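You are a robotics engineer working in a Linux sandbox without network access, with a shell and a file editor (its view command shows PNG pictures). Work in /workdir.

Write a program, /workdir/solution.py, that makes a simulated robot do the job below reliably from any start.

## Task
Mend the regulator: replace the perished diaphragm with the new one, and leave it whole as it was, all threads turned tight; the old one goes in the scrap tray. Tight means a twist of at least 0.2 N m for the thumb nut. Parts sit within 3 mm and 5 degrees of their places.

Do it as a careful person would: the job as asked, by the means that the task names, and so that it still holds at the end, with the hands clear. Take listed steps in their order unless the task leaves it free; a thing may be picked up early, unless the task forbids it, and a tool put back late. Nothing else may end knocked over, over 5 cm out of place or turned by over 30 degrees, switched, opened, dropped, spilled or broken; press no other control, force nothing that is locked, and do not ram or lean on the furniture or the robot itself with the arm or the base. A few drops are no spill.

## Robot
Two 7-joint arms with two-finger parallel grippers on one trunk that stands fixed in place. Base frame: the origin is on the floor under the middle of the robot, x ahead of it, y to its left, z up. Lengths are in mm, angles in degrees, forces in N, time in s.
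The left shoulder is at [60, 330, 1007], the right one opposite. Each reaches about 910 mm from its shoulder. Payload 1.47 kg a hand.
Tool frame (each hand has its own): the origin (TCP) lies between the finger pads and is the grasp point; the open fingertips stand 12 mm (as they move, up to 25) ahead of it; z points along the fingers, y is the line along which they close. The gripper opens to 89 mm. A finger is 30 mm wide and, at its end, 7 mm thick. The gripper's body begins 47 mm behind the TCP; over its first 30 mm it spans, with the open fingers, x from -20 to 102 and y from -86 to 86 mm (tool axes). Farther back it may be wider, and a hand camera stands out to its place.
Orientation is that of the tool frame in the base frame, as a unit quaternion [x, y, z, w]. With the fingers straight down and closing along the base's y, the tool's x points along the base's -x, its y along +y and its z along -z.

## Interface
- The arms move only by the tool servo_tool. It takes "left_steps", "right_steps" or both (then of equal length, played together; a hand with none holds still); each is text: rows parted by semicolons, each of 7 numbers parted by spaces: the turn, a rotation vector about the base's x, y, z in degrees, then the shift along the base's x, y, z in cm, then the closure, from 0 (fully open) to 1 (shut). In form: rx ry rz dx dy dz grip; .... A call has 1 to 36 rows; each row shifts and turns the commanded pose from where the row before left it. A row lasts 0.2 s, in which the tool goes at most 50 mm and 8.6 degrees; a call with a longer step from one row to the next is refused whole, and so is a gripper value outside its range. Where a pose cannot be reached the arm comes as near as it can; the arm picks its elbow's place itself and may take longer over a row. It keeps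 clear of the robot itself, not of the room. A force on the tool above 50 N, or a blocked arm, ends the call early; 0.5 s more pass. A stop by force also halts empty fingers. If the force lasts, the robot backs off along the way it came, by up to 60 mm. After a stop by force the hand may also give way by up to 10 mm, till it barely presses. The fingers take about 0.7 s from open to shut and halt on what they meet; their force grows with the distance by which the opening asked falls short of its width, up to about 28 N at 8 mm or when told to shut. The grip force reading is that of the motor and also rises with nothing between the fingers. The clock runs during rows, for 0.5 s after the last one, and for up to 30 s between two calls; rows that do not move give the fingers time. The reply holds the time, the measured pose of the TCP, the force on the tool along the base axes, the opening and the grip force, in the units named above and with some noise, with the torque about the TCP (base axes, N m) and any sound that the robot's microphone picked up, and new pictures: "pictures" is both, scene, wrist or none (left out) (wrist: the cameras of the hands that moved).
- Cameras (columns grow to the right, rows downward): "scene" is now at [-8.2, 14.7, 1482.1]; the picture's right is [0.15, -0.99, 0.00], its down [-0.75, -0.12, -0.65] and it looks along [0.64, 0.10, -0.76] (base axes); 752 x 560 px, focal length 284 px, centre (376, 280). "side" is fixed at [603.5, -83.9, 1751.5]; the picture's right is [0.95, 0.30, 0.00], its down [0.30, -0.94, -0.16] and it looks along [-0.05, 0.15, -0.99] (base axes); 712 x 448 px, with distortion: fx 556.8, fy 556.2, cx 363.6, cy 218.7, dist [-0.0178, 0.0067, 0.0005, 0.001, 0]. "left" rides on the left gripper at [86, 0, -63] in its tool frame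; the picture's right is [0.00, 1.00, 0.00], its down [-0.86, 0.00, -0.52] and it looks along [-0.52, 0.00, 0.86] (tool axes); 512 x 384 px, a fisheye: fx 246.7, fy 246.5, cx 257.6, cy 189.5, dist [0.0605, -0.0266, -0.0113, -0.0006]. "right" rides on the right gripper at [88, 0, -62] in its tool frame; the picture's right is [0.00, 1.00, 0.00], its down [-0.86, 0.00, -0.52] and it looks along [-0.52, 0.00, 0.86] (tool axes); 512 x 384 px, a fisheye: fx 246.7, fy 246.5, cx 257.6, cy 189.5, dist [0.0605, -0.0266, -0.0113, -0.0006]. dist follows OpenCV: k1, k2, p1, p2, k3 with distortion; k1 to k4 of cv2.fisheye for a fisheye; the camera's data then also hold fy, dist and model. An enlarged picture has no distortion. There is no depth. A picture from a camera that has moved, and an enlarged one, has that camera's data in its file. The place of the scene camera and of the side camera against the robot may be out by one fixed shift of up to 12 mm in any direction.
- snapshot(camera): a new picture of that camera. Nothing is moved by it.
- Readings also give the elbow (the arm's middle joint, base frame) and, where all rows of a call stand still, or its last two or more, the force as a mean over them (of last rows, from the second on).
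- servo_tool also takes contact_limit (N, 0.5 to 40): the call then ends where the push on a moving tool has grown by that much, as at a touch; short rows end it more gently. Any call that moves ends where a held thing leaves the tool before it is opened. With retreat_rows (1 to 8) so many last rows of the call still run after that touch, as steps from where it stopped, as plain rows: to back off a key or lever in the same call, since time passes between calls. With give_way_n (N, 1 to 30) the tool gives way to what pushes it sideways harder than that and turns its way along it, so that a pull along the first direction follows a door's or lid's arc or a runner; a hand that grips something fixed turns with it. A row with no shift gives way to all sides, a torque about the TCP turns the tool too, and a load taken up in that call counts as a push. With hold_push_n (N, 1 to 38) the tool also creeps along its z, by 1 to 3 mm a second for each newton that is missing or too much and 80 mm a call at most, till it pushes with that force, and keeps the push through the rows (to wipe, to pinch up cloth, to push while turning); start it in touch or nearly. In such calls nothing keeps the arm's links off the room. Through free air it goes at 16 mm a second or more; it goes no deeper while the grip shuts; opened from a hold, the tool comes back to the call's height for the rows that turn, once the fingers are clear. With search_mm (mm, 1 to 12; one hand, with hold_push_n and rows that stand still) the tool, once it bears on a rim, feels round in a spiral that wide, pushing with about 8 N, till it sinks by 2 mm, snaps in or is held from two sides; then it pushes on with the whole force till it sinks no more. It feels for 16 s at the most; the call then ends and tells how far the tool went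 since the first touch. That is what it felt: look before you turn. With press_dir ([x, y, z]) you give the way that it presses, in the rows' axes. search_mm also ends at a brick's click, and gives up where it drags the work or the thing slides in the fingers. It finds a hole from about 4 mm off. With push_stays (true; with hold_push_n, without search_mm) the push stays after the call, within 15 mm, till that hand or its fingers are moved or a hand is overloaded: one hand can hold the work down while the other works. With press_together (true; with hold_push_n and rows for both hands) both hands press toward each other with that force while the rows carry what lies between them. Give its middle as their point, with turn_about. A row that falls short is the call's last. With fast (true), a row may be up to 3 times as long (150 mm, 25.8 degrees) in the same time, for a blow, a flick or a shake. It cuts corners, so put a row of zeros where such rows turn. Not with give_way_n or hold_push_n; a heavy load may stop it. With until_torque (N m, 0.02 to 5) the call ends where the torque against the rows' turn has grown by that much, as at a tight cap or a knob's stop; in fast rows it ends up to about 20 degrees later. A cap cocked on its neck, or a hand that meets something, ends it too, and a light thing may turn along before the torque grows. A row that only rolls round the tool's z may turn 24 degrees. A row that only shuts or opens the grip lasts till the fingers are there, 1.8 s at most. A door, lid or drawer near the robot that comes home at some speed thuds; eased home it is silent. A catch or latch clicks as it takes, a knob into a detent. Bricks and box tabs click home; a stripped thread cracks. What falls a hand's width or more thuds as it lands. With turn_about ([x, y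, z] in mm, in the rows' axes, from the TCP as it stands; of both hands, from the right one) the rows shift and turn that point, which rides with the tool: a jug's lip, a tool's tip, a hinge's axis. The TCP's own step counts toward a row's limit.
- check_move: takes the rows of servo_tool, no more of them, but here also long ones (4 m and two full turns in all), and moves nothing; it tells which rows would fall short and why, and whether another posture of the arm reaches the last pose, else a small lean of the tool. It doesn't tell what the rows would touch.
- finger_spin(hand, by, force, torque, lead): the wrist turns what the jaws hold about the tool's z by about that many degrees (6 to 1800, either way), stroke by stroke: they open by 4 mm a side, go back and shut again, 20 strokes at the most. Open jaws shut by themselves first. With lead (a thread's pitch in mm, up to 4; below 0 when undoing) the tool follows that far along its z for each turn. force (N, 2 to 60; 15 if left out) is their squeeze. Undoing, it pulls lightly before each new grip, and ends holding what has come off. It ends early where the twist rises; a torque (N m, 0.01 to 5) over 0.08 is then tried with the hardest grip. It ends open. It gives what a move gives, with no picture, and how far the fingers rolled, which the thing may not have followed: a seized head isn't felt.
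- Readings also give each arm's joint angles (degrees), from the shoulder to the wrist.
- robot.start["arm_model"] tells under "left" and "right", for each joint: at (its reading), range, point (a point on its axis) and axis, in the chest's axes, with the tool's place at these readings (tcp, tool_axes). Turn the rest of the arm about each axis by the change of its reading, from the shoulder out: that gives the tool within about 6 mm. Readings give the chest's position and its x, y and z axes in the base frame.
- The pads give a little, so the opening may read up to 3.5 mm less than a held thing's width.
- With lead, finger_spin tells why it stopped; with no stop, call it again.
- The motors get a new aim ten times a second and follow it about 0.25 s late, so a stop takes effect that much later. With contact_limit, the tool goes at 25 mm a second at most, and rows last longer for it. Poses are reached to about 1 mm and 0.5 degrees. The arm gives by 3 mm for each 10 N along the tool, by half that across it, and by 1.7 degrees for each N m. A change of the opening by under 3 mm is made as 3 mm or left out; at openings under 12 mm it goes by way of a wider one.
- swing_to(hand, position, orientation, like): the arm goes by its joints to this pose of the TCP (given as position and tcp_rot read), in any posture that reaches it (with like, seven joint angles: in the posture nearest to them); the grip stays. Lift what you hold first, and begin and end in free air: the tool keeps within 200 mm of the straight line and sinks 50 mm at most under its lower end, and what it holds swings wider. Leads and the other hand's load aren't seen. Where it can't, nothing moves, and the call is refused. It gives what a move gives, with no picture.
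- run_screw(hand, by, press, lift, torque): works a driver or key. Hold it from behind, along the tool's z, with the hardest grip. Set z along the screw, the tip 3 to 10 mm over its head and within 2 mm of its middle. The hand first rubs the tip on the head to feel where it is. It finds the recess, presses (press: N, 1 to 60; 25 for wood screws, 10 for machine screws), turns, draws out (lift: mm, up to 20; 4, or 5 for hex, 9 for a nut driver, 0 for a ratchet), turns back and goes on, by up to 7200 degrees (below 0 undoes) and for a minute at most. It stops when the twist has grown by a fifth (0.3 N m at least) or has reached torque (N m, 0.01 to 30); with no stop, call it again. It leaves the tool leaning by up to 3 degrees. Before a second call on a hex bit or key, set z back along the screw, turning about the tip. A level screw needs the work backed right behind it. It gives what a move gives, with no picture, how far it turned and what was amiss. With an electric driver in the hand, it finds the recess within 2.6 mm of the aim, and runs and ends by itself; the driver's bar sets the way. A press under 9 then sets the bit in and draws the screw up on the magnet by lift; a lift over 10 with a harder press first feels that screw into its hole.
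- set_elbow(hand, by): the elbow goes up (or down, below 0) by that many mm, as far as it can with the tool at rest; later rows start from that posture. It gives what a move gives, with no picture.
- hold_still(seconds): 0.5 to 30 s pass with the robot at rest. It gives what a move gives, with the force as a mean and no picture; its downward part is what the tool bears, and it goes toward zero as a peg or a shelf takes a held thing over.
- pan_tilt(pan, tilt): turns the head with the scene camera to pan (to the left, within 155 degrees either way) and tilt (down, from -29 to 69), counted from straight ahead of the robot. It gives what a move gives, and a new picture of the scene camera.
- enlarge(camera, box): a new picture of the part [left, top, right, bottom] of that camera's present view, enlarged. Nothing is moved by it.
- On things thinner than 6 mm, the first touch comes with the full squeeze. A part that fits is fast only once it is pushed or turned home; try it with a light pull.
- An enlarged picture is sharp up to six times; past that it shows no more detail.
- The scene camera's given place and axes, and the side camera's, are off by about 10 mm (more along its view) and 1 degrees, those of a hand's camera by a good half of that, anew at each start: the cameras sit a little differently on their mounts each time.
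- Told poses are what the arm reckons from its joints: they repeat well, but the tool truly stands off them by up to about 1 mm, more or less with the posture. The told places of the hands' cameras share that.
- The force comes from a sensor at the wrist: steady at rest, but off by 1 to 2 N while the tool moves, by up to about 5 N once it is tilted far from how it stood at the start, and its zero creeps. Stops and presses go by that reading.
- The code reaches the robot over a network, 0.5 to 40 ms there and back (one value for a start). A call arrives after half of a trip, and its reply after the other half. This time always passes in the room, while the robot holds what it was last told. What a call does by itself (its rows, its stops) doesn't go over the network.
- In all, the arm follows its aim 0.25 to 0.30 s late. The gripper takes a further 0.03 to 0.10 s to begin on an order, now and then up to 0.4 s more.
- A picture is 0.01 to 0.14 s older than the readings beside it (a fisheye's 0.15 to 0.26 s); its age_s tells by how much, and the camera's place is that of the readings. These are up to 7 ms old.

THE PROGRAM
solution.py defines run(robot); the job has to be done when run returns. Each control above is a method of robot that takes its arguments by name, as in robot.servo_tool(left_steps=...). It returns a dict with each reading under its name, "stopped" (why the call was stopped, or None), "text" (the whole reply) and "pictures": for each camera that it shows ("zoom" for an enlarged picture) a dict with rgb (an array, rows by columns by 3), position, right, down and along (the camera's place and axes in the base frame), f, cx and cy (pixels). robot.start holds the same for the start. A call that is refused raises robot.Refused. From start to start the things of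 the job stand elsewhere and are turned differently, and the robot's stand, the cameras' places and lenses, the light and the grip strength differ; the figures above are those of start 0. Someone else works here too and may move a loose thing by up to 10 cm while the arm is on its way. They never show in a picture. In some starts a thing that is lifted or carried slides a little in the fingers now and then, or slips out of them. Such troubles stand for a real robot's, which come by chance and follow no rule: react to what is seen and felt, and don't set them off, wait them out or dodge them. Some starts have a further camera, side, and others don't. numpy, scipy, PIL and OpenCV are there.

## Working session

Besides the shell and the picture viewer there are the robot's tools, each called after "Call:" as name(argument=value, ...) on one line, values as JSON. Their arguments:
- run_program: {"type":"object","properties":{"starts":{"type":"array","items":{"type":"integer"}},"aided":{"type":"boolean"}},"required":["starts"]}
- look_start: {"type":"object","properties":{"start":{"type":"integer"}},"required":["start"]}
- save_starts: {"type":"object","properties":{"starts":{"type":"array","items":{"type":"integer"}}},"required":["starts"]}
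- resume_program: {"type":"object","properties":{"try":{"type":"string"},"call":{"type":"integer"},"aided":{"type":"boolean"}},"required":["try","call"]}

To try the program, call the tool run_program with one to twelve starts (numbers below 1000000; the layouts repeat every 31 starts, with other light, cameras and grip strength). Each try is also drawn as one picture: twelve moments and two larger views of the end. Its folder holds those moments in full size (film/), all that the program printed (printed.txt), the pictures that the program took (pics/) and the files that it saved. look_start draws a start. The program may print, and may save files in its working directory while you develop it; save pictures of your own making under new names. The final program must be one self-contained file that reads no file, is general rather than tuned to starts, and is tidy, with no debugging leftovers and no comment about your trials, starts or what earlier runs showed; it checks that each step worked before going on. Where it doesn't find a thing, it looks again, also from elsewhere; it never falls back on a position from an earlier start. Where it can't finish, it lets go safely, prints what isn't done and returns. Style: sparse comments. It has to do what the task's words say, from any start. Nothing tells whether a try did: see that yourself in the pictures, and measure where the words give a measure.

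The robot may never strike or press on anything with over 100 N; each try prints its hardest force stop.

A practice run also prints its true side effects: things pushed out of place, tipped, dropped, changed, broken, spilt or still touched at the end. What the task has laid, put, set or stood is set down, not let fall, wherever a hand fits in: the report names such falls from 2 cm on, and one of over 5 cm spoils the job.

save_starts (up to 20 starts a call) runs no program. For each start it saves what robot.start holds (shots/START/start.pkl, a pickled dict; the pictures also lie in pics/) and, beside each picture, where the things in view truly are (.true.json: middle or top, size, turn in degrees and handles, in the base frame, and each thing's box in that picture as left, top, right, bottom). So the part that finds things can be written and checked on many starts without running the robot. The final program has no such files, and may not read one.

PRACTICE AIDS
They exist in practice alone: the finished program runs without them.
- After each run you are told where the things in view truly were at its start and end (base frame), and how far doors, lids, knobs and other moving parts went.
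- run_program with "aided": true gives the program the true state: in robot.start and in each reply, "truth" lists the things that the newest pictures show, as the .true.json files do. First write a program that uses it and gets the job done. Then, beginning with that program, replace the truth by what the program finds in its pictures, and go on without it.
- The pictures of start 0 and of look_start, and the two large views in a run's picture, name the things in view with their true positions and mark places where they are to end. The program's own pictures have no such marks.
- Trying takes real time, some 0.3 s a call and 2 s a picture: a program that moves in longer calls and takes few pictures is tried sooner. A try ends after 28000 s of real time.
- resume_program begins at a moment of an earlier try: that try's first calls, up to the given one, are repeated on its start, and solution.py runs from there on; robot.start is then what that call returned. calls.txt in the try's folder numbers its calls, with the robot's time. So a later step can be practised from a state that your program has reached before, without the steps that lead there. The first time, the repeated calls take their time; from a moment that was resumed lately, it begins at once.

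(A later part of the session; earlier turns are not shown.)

View /workdir/v.png

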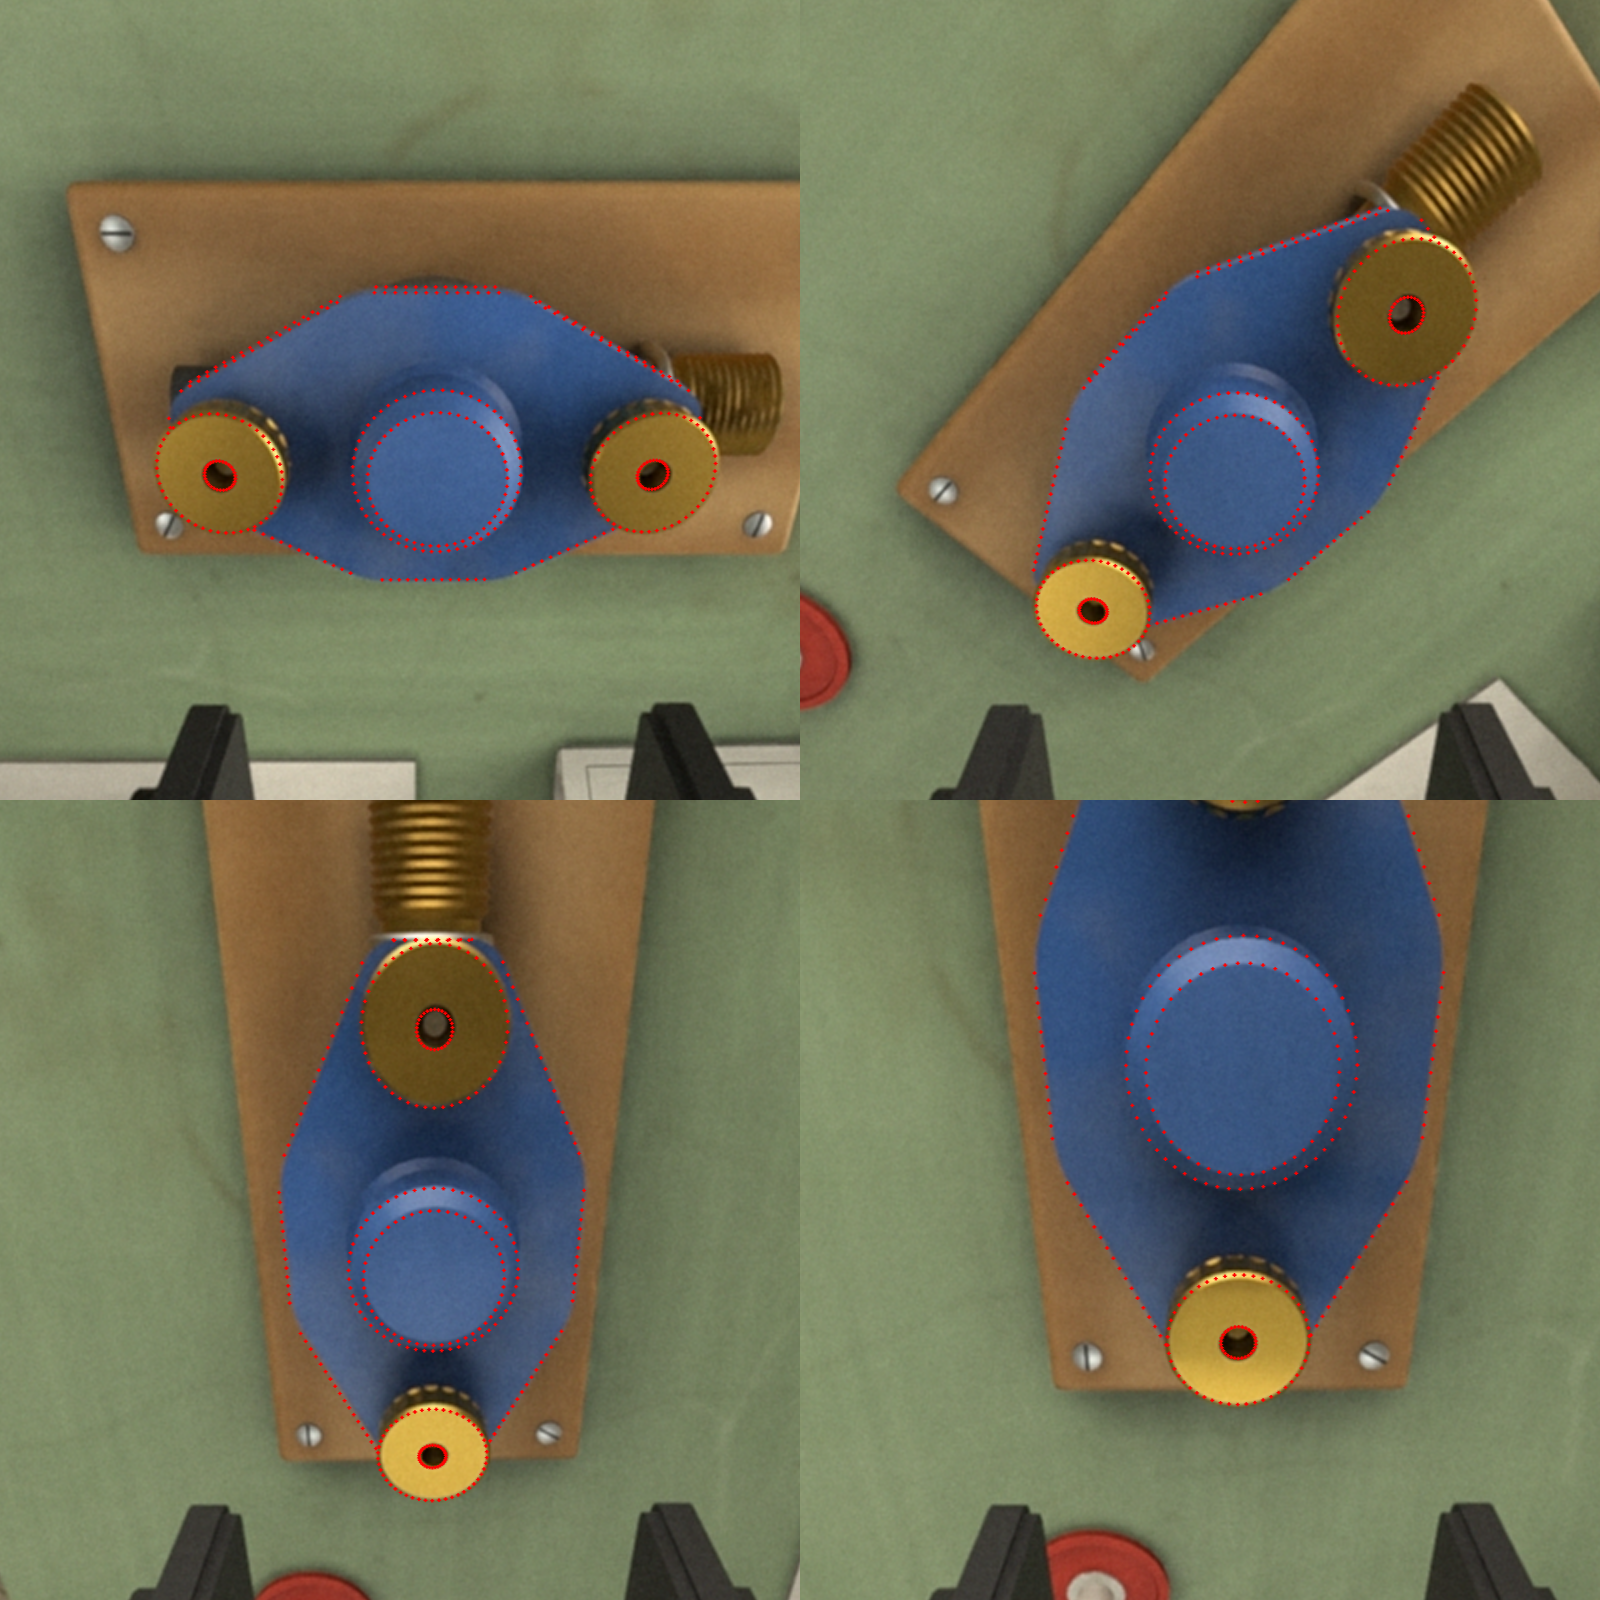

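```bash
cd /workdir && ls -la . src dev runs && cat src/a_geom.py src/b_shapes.py src/c_vision.py
```

```text
.:
total 7024
drwxr-xr-x  8 agent agent    4096 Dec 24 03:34 .
drwxr-xr-x 22 root  root     4096 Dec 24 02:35 ..
drwxr-xr-x  2 agent agent    4096 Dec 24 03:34 dev
drwxr-xr-x  2 agent agent    4096 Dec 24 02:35 pics
drwxr-xr-x 18 agent agent    4096 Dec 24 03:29 runs
-rw-r--r--  1 agent agent 4437612 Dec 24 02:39 sheet.png
drwxr-xr-x 18 agent agent    4096 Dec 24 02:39 shots
-rw-r--r--  1 agent agent    6013 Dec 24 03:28 solution.py
drwxr-xr-x  2 agent agent    4096 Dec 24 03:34 src
drwxr-xr-x  3 agent agent    4096 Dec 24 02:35 start0
-rw-r--r--  1 agent agent 2708692 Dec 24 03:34 v.png

dev:
total 88
drwxr-xr-x 2 agent agent 4096 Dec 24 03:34 .
drwxr-xr-x 8 agent agent 4096 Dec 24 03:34 ..
-rw-r--r-- 1 agent agent 5010 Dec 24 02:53 base.py
-rw-r--r-- 1 agent agent 1313 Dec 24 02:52 cam.py
-rw-r--r-- 1 agent agent 1040 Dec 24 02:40 e1.py
-rw-r--r-- 1 agent agent  655 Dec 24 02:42 e2.py
-rw-r--r-- 1 agent agent 1119 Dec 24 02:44 e3.py
-rw-r--r-- 1 agent agent 1582 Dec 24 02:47 e4.py
-rw-r--r-- 1 agent agent 2028 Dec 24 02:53 e5.py
-rw-r--r-- 1 agent agent 3646 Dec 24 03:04 e6.py
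-rw-r--r-- 1 agent agent 2540 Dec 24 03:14 e7.py
-rw-r--r-- 1 agent agent 1076 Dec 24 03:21 e8.py
-rw-r--r-- 1 agent agent 1003 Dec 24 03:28 e9.py
-rw-r--r-- 1 agent agent  192 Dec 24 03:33 fix0.npy
-rw-r--r-- 1 agent agent  857 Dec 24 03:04 mont.py
-rw-r--r-- 1 agent agent  256 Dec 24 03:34 mount0.npy
-rw-r--r-- 1 agent agent  574 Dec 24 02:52 o1.py
-rw-r--r-- 1 agent agent 2188 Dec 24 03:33 o2.py
-rw-r--r-- 1 agent agent 1770 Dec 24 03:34 o3.py
-rw-r--r-- 1 agent agent  834 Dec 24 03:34 off.py
-rw-r--r-- 1 agent agent  809 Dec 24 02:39 tools_sheet.py

runs:
total 72
drwxr-xr-x 18 agent agent 4096 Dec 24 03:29 .
drwxr-xr-x  8 agent agent 4096 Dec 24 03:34 ..
drwxr-xr-x  4 agent agent 4096 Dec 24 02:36 001_start0
drwxr-xr-x  4 agent agent 4096 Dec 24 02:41 003_start0
drwxr-xr-x  4 agent agent 4096 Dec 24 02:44 004_start0
drwxr-xr-x  4 agent agent 4096 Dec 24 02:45 005_start0
drwxr-xr-x  4 agent agent 4096 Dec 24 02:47 006_start0
drwxr-xr-x  4 agent agent 4096 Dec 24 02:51 007_start0
drwxr-xr-x  4 agent agent 4096 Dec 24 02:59 008_start0
drwxr-xr-x  4 agent agent 4096 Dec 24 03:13 009_start0
drwxr-xr-x  4 agent agent 4096 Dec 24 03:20 010_start0
drwxr-xr-x  4 agent agent 4096 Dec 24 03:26 011_start0
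drwxr-xr-x  4 agent agent 4096 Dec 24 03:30 012_start0
drwxr-xr-x  4 agent agent 4096 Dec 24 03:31 012_start1
drwxr-xr-x  4 agent agent 4096 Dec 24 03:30 012_start2
drwxr-xr-x  4 agent agent 4096 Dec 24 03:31 012_start3
drwxr-xr-x  4 agent agent 4096 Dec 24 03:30 012_start4
drwxr-xr-x  4 agent agent 4096 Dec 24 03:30 012_start5

src:
total 24
drwxr-xr-x 2 agent agent 4096 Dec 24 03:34 .
drwxr-xr-x 8 agent agent 4096 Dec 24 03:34 ..
-rw-r--r-- 1 agent agent 1698 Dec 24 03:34 a_geom.py
-rw-r--r-- 1 agent agent 2761 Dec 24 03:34 b_shapes.py
-rw-r--r-- 1 agent agent 6678 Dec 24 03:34 c_vision.py
"""Replaces the diaphragm of the water regulator."""
import math

import cv2
import numpy as np
from scipy.optimize import least_squares
from scipy.spatial.transform import Rotation

UP = np.array([0., 0., 1.])


class Trouble(Exception):
    """A step could not be done."""


# Poses are 4 x 4 matrices in mm; angles are in degrees.

def pose(at=(0, 0, 0), turn=(0, 0, 0)):
    m = np.eye(4)
    m[:3, :3] = Rotation.from_rotvec(np.array(turn, float), degrees=True).as_matrix()
    m[:3, 3] = at
    return m


def flat(at, yaw=0.):
    return pose(at, (0, 0, yaw))


def hand_pose(at, yaw):
    """Fingers down; at yaw 0 the hand camera is on the robot's side."""
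    return flat(at, yaw) @ pose(turn=(0, 180, 0))


def place_of(m):
    return m[:3, 3].copy()


def shifted(m, by):
    return pose(by) @ m


def turned(m, turn, about=None):
    about = place_of(m) if about is None else np.asarray(about)
    return pose(about, turn) @ pose(-about) @ m


def apply(m, points):
    return np.asarray(points, float) @ m[:3, :3].T + m[:3, 3]


def inverse(m):
    return np.linalg.inv(m)


def turn_between(a, b):
    return Rotation.from_matrix(b[:3, :3] @ a[:3, :3].T).as_rotvec(degrees=True)


def wrap(angle, period=360):
    return (angle + period / 2) % period - period / 2


def yaw_of(m):
    return math.degrees(math.atan2(m[1, 0], m[0, 0]))


def hand_yaw(m):
    return math.degrees(math.atan2(-m[0, 1], m[1, 1]))


def tilt_of(m):
    return math.degrees(math.acos(np.clip(m[2, 2], -1, 1)))


def heading(yaw):
    return np.array([math.cos(math.radians(yaw)), math.sin(math.radians(yaw)), 0.])


def apart(a, b):
    return float(np.linalg.norm(np.asarray(a)[:2] - np.asarray(b)[:2]))


class Shape:
    """Convex prisms that hide what is behind them, and the rims that show as edges."""

    def __init__(self):
        self.points, self.tangents, self.solids = np.zeros((0, 3)), np.zeros((0, 3)), []

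    def _rims(self, points, tangents, heights):
        for z in heights:
            self.points = np.vstack([self.points, np.c_[points, np.full(len(points), z)]])
            self.tangents = np.vstack([self.tangents, np.c_[tangents, np.zeros(len(points))]])

    def _solid(self, normals, offsets, low, high):
        planes = np.c_[normals, np.zeros(len(normals)), offsets]
        self.solids.append(np.vstack([planes, [0, 0, 1, high], [0, 0, -1, -low]]))

    def ring(self, radius, *heights, x=0.):
        a = np.linspace(0, 2 * np.pi, int(24 + 2 * radius), endpoint=False)
        out = np.c_[np.cos(a), np.sin(a)]
        self._rims(out * radius + [x, 0], out[:, ::-1] * [-1, 1], heights)
        return self

    def cylinder(self, radius, low, high, x=0.):
        a = np.linspace(0, 2 * np.pi, 24, endpoint=False)
        self._solid(np.c_[np.cos(a), np.sin(a)], radius + x * np.cos(a), low, high)
        return self

    def outline(self, corners, *heights, skip=4.):
        corners = np.array(corners, float)
        for a, b in zip(corners, np.roll(corners, -1, 0)):
            length = np.linalg.norm(b - a)
            steps = np.linspace(skip, length - skip, int(length / 2.5))[:, None]
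            along = (b - a) / length
            self._rims(a + steps * along, np.tile(along, (len(steps), 1)), heights)
        return self

    def prism(self, corners, low, high):
        corners = np.array(corners, float)
        normals = (np.roll(corners, -1, 0) - corners)[:, ::-1] * [1, -1]
        normals /= np.linalg.norm(normals, axis=1)[:, None]
        self._solid(normals, (normals * corners).sum(1), low, high)
        return self

    def add(self, other, at):
        self.points = np.vstack([self.points, apply(at, other.points)])
        self.tangents = np.vstack([self.tangents, other.tangents @ at[:3, :3].T])
        for planes in other.solids:
            normals = planes[:, :3] @ at[:3, :3].T
            self.solids.append(np.c_[normals, planes[:, 3] + normals @ at[:3, 3]])
        return self

    def hides(self, eye, points):
        hidden = np.zeros(len(points), bool)
        for planes in self.solids:
            inside = planes[:, 3] - 0.25 - points @ planes[:, :3].T
            rate = (eye - points) @ planes[:, :3].T + 1e-9
            t = inside / rate
            enter = np.where(rate < 0, t, 0).max(1)
            leave = np.where(rate > 0, t, 1).min(1)
            hidden |= enter < leave
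        return hidden


def box(x0, x1, y0, y1):
    return [(x1, y0), (x1, y1), (x0, y1), (x0, y0)]


class View:
    """A picture and its camera; mount corrects the camera's told place."""

    def __init__(self, picture, mount=None):
        self.picture = picture
        self.rgb = picture['rgb']
        self.told = np.eye(4)
        self.told[:3] = np.array([picture[k] for k in ('right', 'down', 'along', 'position')]).T
        self.mount = np.eye(4) if mount is None else mount
        self.blockers = Shape()
        self._lab = None

    @property
    def camera(self):
        return self.told @ self.mount

    @property
    def eye(self):
        return place_of(self.camera)

    @property
    def lab(self):
        if self._lab is None:
            lab = cv2.cvtColor(self.rgb.astype(np.float32) / 255, cv2.COLOR_RGB2Lab)
            self._lab = cv2.GaussianBlur(lab, (0, 0), 1.0)
        return self._lab

    def pixels(self, points, camera=None):
        camera = self.camera if camera is None else camera
        x, y, z = np.moveaxis((np.asarray(points, float) - camera[:3, 3]) @ camera[:3, :3], -1, 0)
        p = self.picture
        if p.get('model') == 'fisheye':
            r = np.hypot(x, y) + 1e-9
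            angle = np.minimum(np.arctan2(r, z), 1.4)
            scale = angle * np.polyval([*p['dist'][::-1], 1], angle ** 2) / r
        else:
            scale = 1 / np.maximum(z, 1e-3)
        return np.stack([p['f'] * x * scale + p['cx'] - 0.5,
                         p.get('fy', p['f']) * y * scale + p['cy'] - 0.5], -1)

    def shows(self, pixels, margin=2):
        size = np.array(self.rgb.shape[1::-1])
        return ((pixels > margin) & (pixels < size - 1 - margin)).all(-1)

    def pixels_per_mm(self, point):
        return self.picture['f'] / np.linalg.norm(point - self.eye)

    def edges(self, shape, at):
        """The shape's visible edge points, their pixels and their normals in the picture."""
        points = apply(at, shape.points)
        pixels = self.pixels(points)
        along = self.pixels(apply(at, shape.points + 0.1 * shape.tangents)) - pixels
        normals = along[:, ::-1] * [1, -1] / (np.linalg.norm(along, axis=1)[:, None] + 1e-9)
        seen = self.shows(pixels) & ~self.blockers.hides(self.eye, points)
        seen &= ~shape.hides(apply(inverse(at), self.eye), shape.points)
        return shape.points[seen], pixels[seen], normals[seen]

    def nearest_edges(self, pixels, normals, window):
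        """Offset and contrast of the strongest colour step along each normal."""
        steps = np.arange(-math.ceil(window) - 2, math.ceil(window) + 2.1, 0.5)
        profile = sample(self.lab, pixels[:, None] + normals[:, None] * steps[:, None])
        slope = np.linalg.norm(profile[:, 4:] - profile[:, :-4], axis=2) / 2
        steps = steps[2:-2]
        peak = np.zeros_like(slope)
        peak[:, 1:-1] = slope[:, 1:-1] * ((slope[:, 1:-1] >= slope[:, :-2]) & (slope[:, 1:-1] >= slope[:, 2:]))
        best = np.clip((peak * np.exp(-0.5 * (steps / window) ** 2)).argmax(1), 1, len(steps) - 2)
        rows = np.arange(len(best))
        a, b, c = (slope[rows, best + k] for k in (-1, 0, 1))
        fine = np.clip(0.5 * (a - c) / np.minimum(a - 2 * b + c, -1e-6), -1, 1)
        return steps[best] + 0.5 * fine, peak[rows, best]


def sample(image, pixels):
    return cv2.remap(image, pixels.astype(np.float32), None, cv2.INTER_LINEAR, borderMode=cv2.BORDER_REPLICATE)


def nudged(m, change, axes):
    """m shifted and turned about its own origin by six numbers given along axes."""
    return shifted(turned(m, axes @ change[3:]), axes @ change[:3])


def fit(shape, start, views, freedom, windows=(2.5, 1.2, 0.7), axes=np.eye(3), mount_freedom=(0,) * 6):
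    """Fits a shape's pose, and perhaps the camera mount, to the edges in the views.

    freedom tells how far each of the six numbers may be off. Returns the pose and the
    share of the visible edge points that lie on an edge of the pictures.
    """
    spread = np.array([*freedom, *mount_freedom], float)
    free = spread > 0
    mount = views[0].mount

    def unpack(x):
        change = np.zeros(12)
        change[free] = x * spread[free]
        return nudged(start, change[:6], axes), mount @ pose(change[6:9], change[9:])

    def misses(x):
        at, new_mount = unpack(x)
        return np.concatenate([((view.pixels(apply(at, points), view.told @ new_mount) - goals) * normals).sum(1)
                               for view, points, goals, normals in matches])

    x, at, support = np.zeros(free.sum()), start, 0.
    for window in windows:
        matches, contrast = [], []
        for view in views:
            points, pixels, normals = view.edges(shape, at)
            if len(points) < 20:
                return start, 0.
            scale = view.pixels_per_mm(place_of(at))
            offsets, strength = view.nearest_edges(pixels, normals, max(window * scale, 2.))
            matches.append((view, points, pixels + normals * offsets[:, None], normals / scale))
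            contrast.append(strength)
        contrast = np.concatenate(contrast)
        weight = np.clip((contrast - 0.5) / 2.5, 0, 1)
        for _ in range(3):
            trust = weight / np.sqrt(1 + (misses(x) / (0.25 * window)) ** 2) / 0.5
            x = least_squares(lambda x: np.r_[misses(x) * trust, x], x, method='lm', max_nfev=60).x
        at, new_mount = unpack(x)
        for view in views:
            view.mount = new_mount
        support = float(np.mean((np.abs(misses(x)) < 0.5) & (contrast > 1.2)))
    return at, support


def scan(shape, guesses, view, radius, step=1.):
    """Slides each guess about horizontally; returns the pose that lies best on edges."""
    scale = view.pixels_per_mm(place_of(guesses[0]))
    blur = max(0.5 * step * scale, 0.6)
    smooth = cv2.GaussianBlur(view.lab, (0, 0), blur)
    gy, gx = np.gradient(smooth, axis=(0, 1))
    tensor = np.dstack([(gx * gx).sum(2), (gx * gy).sum(2), (gy * gy).sum(2)]) * (1 + blur ** 2)
    line = np.arange(-radius, radius + step / 2, step)
    shifts = np.array([(x, y, 0) for x in line for y in line if math.hypot(x, y) <= radius + step])
    best, best_score = guesses[0], -1.
    for guess in guesses:
        points, _, n = view.edges(shape, guess)
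        if len(points) < 20:
            continue
        pixels = view.pixels(apply(guess, points) + shifts[:, None])
        xx, xy, yy = np.moveaxis(sample(tensor, pixels), -1, 0)
        across = xx * n[:, 0] ** 2 + 2 * xy * n[:, 0] * n[:, 1] + yy * n[:, 1] ** 2
        score = (across ** 2 / (xx + yy + 1e-6) / (xx + yy + 20) * view.shows(pixels)).mean(1)
        if score.max() > best_score:
            best, best_score = shifted(guess, shifts[score.argmax()]), score.max()
    return best
```

```bash
cd /workdir && cat dev/off.py dev/cam.py dev/mont.py dev/o3.py dev/base.py; cat dev/e9.py
```

```text
import sys, json, glob, time
sys.path.insert(0,'/workdir/dev')
import cam
for f in sorted(glob.glob('/workdir/src/[abc]_*.py')): exec(open(f).read())
def V(run,name,mount=None):
    p=glob.glob('/workdir/runs/%s*/pics/%s*.png'%(run,name))[0][:-4]
    return View(cam.load(p),mount)
def draw(view,shape,at,zoom=2,col=(0,0,255),im=None):
    if im is None: im=cv2.resize(view.rgb[:,:,::-1],None,fx=zoom,fy=zoom,interpolation=cv2.INTER_CUBIC)
    _,px,n=view.edges(shape,at)
    for u in px: cv2.circle(im,tuple(np.round(((u+.5)*zoom-.5)*16).astype(int)),20,col,-1,cv2.LINE_AA,4)
    return im
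def show(m): return 'at %s yaw %.2f tilt %s'%(place_of(m).round(2),yaw_of(m),np.degrees(m[:2,2]).round(2))
def showm(m): return '%s %s'%(place_of(m).round(2),turn_between(np.eye(4),m).round(2))
np.set_printoptions(suppress=True,linewidth=200)
import json, numpy as np, cv2
def load(path):
    d = json.load(open(path + '.json'))
    for k in ('position', 'right', 'down', 'along', 'dist'):
        if k in d: d[k] = np.array(d[k], float)
    d['rgb'] = cv2.imread(path + '.png')[:, :, ::-1].copy()
    return d
def project(c, P):
    q = (np.asarray(P, float) - c['position']) @ np.array([c['right'], c['down'], c['along']]).T
    x, y, z = q[..., 0], q[..., 1], q[..., 2]
    fy = c.get('fy', c['f'])
    if c.get('model') == 'fisheye':
        r = np.hypot(x, y) + 1e-9; th = np.arctan2(r, z); k = c['dist']
        s = th * (1 + k[0] * th**2 + k[1] * th**4 + k[2] * th**6 + k[3] * th**8) / r
        u, v = x * s, y * s
    else:
        u, v = x / z, y / z
        if 'dist' in c:
            k1, k2, p1, p2, k3 = c['dist']; r2 = u * u + v * v; s = 1 + k1 * r2 + k2 * r2**2 + k3 * r2**3
            u, v = u * s + 2 * p1 * u * v + p2 * (r2 + 2 * u * u), v * s + p1 * (r2 + 2 * v * v) + 2 * p2 * u * v
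    return np.stack([c['f'] * u + c['cx'], fy * v + c['cy']], -1)
def ortho(c, x0, x1, y0, y1, z, res):
    xs = np.arange(x1, x0, -res); ys = np.arange(y1, y0, -res)
    Y, X = np.meshgrid(ys, xs)
    uv = project(c, np.stack([X, Y, np.full_like(X, z)], -1)).astype(np.float32)
    return cv2.remap(c['rgb'], uv[..., 0], uv[..., 1], cv2.INTER_CUBIC)
import sys, cv2, numpy as np, glob, os
def mont(files, out='v.png', cols=4, size=384):
    ims=[]
    for f in files:
        im=cv2.imread(f) if isinstance(f,str) else f
        s=size/max(im.shape[:2]); im=cv2.resize(im,None,fx=s,fy=s,interpolation=cv2.INTER_AREA)
        t=np.zeros((size,size,3),np.uint8); t[:im.shape[0],:im.shape[1]]=im[:size,:size]
        if isinstance(f,str): cv2.putText(t,os.path.basename(f)[:-4],(3,14),0,.5,(0,0,255),1)
        ims.append(t)
    while len(ims)%cols: ims.append(np.zeros_like(ims[0]))
    cv2.imwrite(out,np.vstack([np.hstack(ims[i:i+cols]) for i in range(0,len(ims),cols)]))
if __name__=='__main__':
    run=glob.glob('runs/%s*'%sys.argv[1])[0]; cols=int(sys.argv[2]); size=int(sys.argv[3])
    fs=[]
    for n in sys.argv[4:]: fs+=sorted(glob.glob('%s/pics/%s*.png'%(run,n)))
    mont(fs,cols=cols,size=size)
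exec(open('/workdir/dev/off.py').read())
from mont import mont
x=np.load('dev/fix0.npy'); mount=pose(x[:3],x[3:6])
def shapes(d):
    rn,rh,zk,L,e,s,W,rb,zb,rt,ztop=d
    nut=Shape().ring(rn,16).ring(rh,16).cylinder(13,zk,16).cylinder(8,0,6)
    oc=[(L,-e),(L,e),(s,W),(-s,W),(-L,e),(-L,-e),(-s,-W),(s,-W)]
    cover=Shape().outline(oc,0,ztop).prism(oc,0,ztop).cylinder(rb,8,zb).ring(rb,zb).cylinder(rt,8,28).ring(rt,28)
    return nut,cover,Shape().add(cover,pose()).add(nut,pose((44,0,8))).add(nut,pose((-44,0,8)))
d=np.array([12.6,3.3,6,57,11.5,16,32,17,25,14.3,8])
views=[V('008',n,mount) for n in ['004','006','008','011','013','016','018']]
at=flat((654.6,-20.8,800),-90)
t=time.time()
at,s=fit(shapes(d)[2],at,views,(5,5,0,0,0,3),mount_freedom=(8,8,8,1,1,1),windows=(2.5,1.2,.7,.7)); print(time.time()-t,show(at),s,showm(views[0].mount))
def cost(d):
    sh=shapes(d)[2]; tot=0;n=0
    for v in views:
        p,px,nn=v.edges(sh,at); sc=v.pixels_per_mm(place_of(at)); o,c=v.nearest_edges(px,nn,1.*sc)
        w=np.clip((c-.5)/2.5,0,1); tot+=(w*np.exp(-.5*(o/sc/.25)**2)).sum(); n+=len(p)
    return tot/n
for it in range(3):
    for k in range(len(d)):
        if k==2: continue
        ds=np.arange(-.8,.81,.1)*(2 if k in(4,5,8) else 1); cs=[]
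        for e in ds:
            dd=d.copy(); dd[k]+=e; cs.append(cost(dd))
        d[k]+=ds[np.argmax(cs)]
    at,s=fit(shapes(d)[2],at,views,(5,5,0,0,0,3),mount_freedom=(8,8,8,1,1,1),windows=(1.2,.7,.7)); print(d.round(2),cost(d),show(at),s,showm(views[0].mount))
for v in views:
    a,s=fit(shapes(d)[2],at,[v],(5,5,5,0,0,3),windows=(1.2,.7)); print(show(a),s)
np.save('dev/mount0.npy',views[0].mount)
mont([draw(v,shapes(d)[2],at)[200:1000,100:900] for v in (views[0],views[1],views[2],views[6])],cols=2,size=800)
import math, pickle
import cv2
import numpy as np
from scipy.spatial.transform import Rotation as Rot

DOWN = Rot.from_quat([0, 1, 0, 0])
def upright(yaw):
    return Rot.from_euler('z', yaw, degrees=True) * DOWN

class Arm:
    def __init__(self, robot, side, grip=0.0):
        self.robot, self.side = robot, side
        self.grip = grip
        self.read(robot.start)
        self.sync()
    def sync(self):
        self.cp, self.cR = self.p.copy(), self.R
    def read(self, r):
        s = self.side
        self.last = r
        self.p = np.array(r[s + '_position'], float)
        self.R = Rot.from_quat(r[s + '_tcp_rot'])
        self.f = np.array(r[s + '_force'], float)
        self.t = np.array(r[s + '_wrist_torque'], float)
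        self.w = r[s + '_width']
        self.q = np.array(r[s + '_joint angles'])
        return r
    def yaw(self):
        x = self.R.apply([-1, 0, 0])
        return math.degrees(math.atan2(x[1], x[0]))
    def rows(self, rows, **kw):
        txt = '; '.join(' '.join('%.4f' % v for v in r) for r in rows)
        r = self.read(getattr(self.robot, 'servo_tool')(**{self.side + '_steps': txt}, **kw))
        for row in rows:
            self.cp = self.cp + 10 * np.array(row[3:6]); self.cR = Rot.from_rotvec(row[:3], degrees=True) * self.cR
        if r['stopped'] or 'hold_push_n' in kw or 'give_way_n' in kw: self.sync()
        return r
    def move(self, p=None, R=None, grip=None, step=30., turn=7., rest=1, **kw):
        if grip is not None: self.grip = grip
        d = np.zeros(3) if p is None else np.asarray(p, float) - self.cp
        rv = np.zeros(3) if R is None else (R * self.cR.inv()).as_rotvec(degrees=True)
        n = max(1, math.ceil(np.linalg.norm(d) / step), math.ceil(np.linalg.norm(rv) / turn))
        rows = [[*(rv / n), *(d / n / 10), self.grip]] * n + [[0] * 6 + [self.grip]] * rest
        while rows:
            r = self.rows(rows[:36], **kw); rows = rows[36:]
            if r['stopped']: break
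        return r
    def settle(self, p, R, n=3):
        for i in range(n):
            e = np.asarray(p) - self.p; rv = (R * self.R.inv()).as_rotvec(degrees=True)
            if np.linalg.norm(e) < 0.2 and np.linalg.norm(rv) < 0.2: break
            self.rows([[*rv, *(e / 10), self.grip]])
            self.cp, self.cR = np.asarray(p, float), R
            self.say('   settle')
    def jaws(self, width):
        self.grip = float(np.clip(1 - width / 89., 0, 1))
        return self.rows([[0] * 6 + [self.grip]])
    def say(self, tag=''):
        print(tag, 't=%.1f' % self.last['time'], 'p', self.p.round(1), 'yaw %.1f' % self.yaw(), 'tilt', np.degrees(self.R.apply([0,0,1])[:2]).round(2), 'f', self.f, 'tq', self.t, 'w', self.w, self.last[self.side + '_finger_force'], 'q', self.q.round(0), extra(self.last))
    def spin(self, **kw):
        r = self.read(self.robot.finger_spin(hand=self.side, **kw)); self.sync()
        self.grip = float(np.clip(1 - self.w / 89., 0, 1))
        self.say('spin %s' % kw)
        return r
def extra(r):
    keys = ('time', 'left_', 'right_', 'chest', 'head', 'right joints', 'left joints')
    return ' | '.join(l for l in r['text'].split('\n') if not l.startswith(keys))
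def truth(r, name):
    return [t for t in r.get('truth', []) if t['name'] == name]
def tell(robot, cam='right', names=('thumb nut',)):
    r = robot.snapshot(camera=cam)
    for t in r.get('truth', []):
        if any(n in t['name'] for n in names): print('    truth', t['name'], t.get('centre'), t['size'], t['yaw'], t.get('tilt'), t.get('foot_top_z'))
def G(w): return float(np.clip(1 - w / 89., 0, 1))
def still(g, n=1): return [[0] * 6 + [g]] * n
def tip(w): return float(np.interp(w, [0, 12, 26, 40, 60, 89], [24.3, 25, 24.9, 24, 20.9, 12]))
def place(a, p, R, tol=0.35, n=6):
    p = np.asarray(p, float)
    a.move(p - a.off, R)
    for i in range(n):
        e = p - a.p
        if np.hypot(*e[:2]) < tol and abs(e[2]) < 1: break
        a.rows([[0, 0, 0, 0, 0, 0.08 * (-1) ** i, a.grip]]) if np.linalg.norm(e) < 0.9 else a.rows([[0, 0, 0, *(0.06 * e), a.grip]])
    a.say('  placed %d' % i)
def view(robot, a, P, size=130):
    c = robot.snapshot(camera=a.side)['pictures'][a.side] if not hasattr(a, 'camc') else None
    return c
def unscrew(a, robot):
    op = G(33)
    a.rows([[0, 0, -22.5, 0, 0, 0, op]] * 2 + still(op) + still(1))
    for i in range(40):
        z0 = a.p[2]; p0 = a.p
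        a.rows([[0, 0, 22.5, 0, 0, 0.1, 1]] * 4 + still(1)); print('turned', i, a.last['time'], p0, 'rise %.1f' % (a.p[2] - z0), a.p, a.f, a.t, a.w, extra(a.last))
        if a.p[2] - z0 > 2.5: break
        a.rows([[0, 0, 0, 0, 0, -0.4 + 0.025, 1]] + still(op) + [[0, 0, -22.5, 0, 0, 0, op]] * 4 + still(op) + still(1))
    a.grip = 1
    a.move(a.cp + [0, 0, 20], step=4, contact_limit=6); a.say('up')
def setdown(a, xy, z, yaw, w):
    a.move([*xy, a.cp[2]], upright(yaw)); a.move([*xy, z + 6])
    a.move([*xy, z - 6], step=2, contact_limit=2.5); a.say('set')
    a.jaws(w)
    a.move(a.cp + [0, 0, 40]); a.say('left')
def run(robot):
    a = Arm(robot, 'right', G(36))
    N = np.array(min((t['centre'] for t in truth(robot.start, 'thumb nut')), key=lambda c: c[1]))
    def nut():
        r = robot.enlarge(camera='right', box=[226, 190, 286, 250]); t = [t for t in truth(r, 'thumb nut') if abs(t['centre'][1] - N[1]) < 10]; return t[0]['yaw'] if t else None
    a.off = np.zeros(3)
    a.move([N[0] - 50, N[1] - 40, 950], upright(-90))
    place(a, [N[0], N[1], 870], upright(-60), n=3)
    a.move(a.cp + [0, 0, -35], step=5, contact_limit=5)
    a.jaws(0); a.say('shut')
    for lim in (0.2, 0.25, 0.3, 0.35, 0.4, 0.5, 0.5):
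        r = a.rows([[0, 0, -3, 0, 0, 0, 1]] * 15, until_torque=lim)
        print('lim', lim, 'yaw %.1f' % a.yaw(), a.t, a.w, a.last['right_finger_force'], 'nut', nut(), extra(a.last)[:120])
        a.jaws(33); a.move(None, upright(-60)); a.rows(still(1))
    a.jaws(33); a.move(None, upright(-80))
    a.spin(by=30, torque=0.4, lead=1); print(nut())
    a.jaws(36); a.move(a.cp + [0, 0, 40])
```

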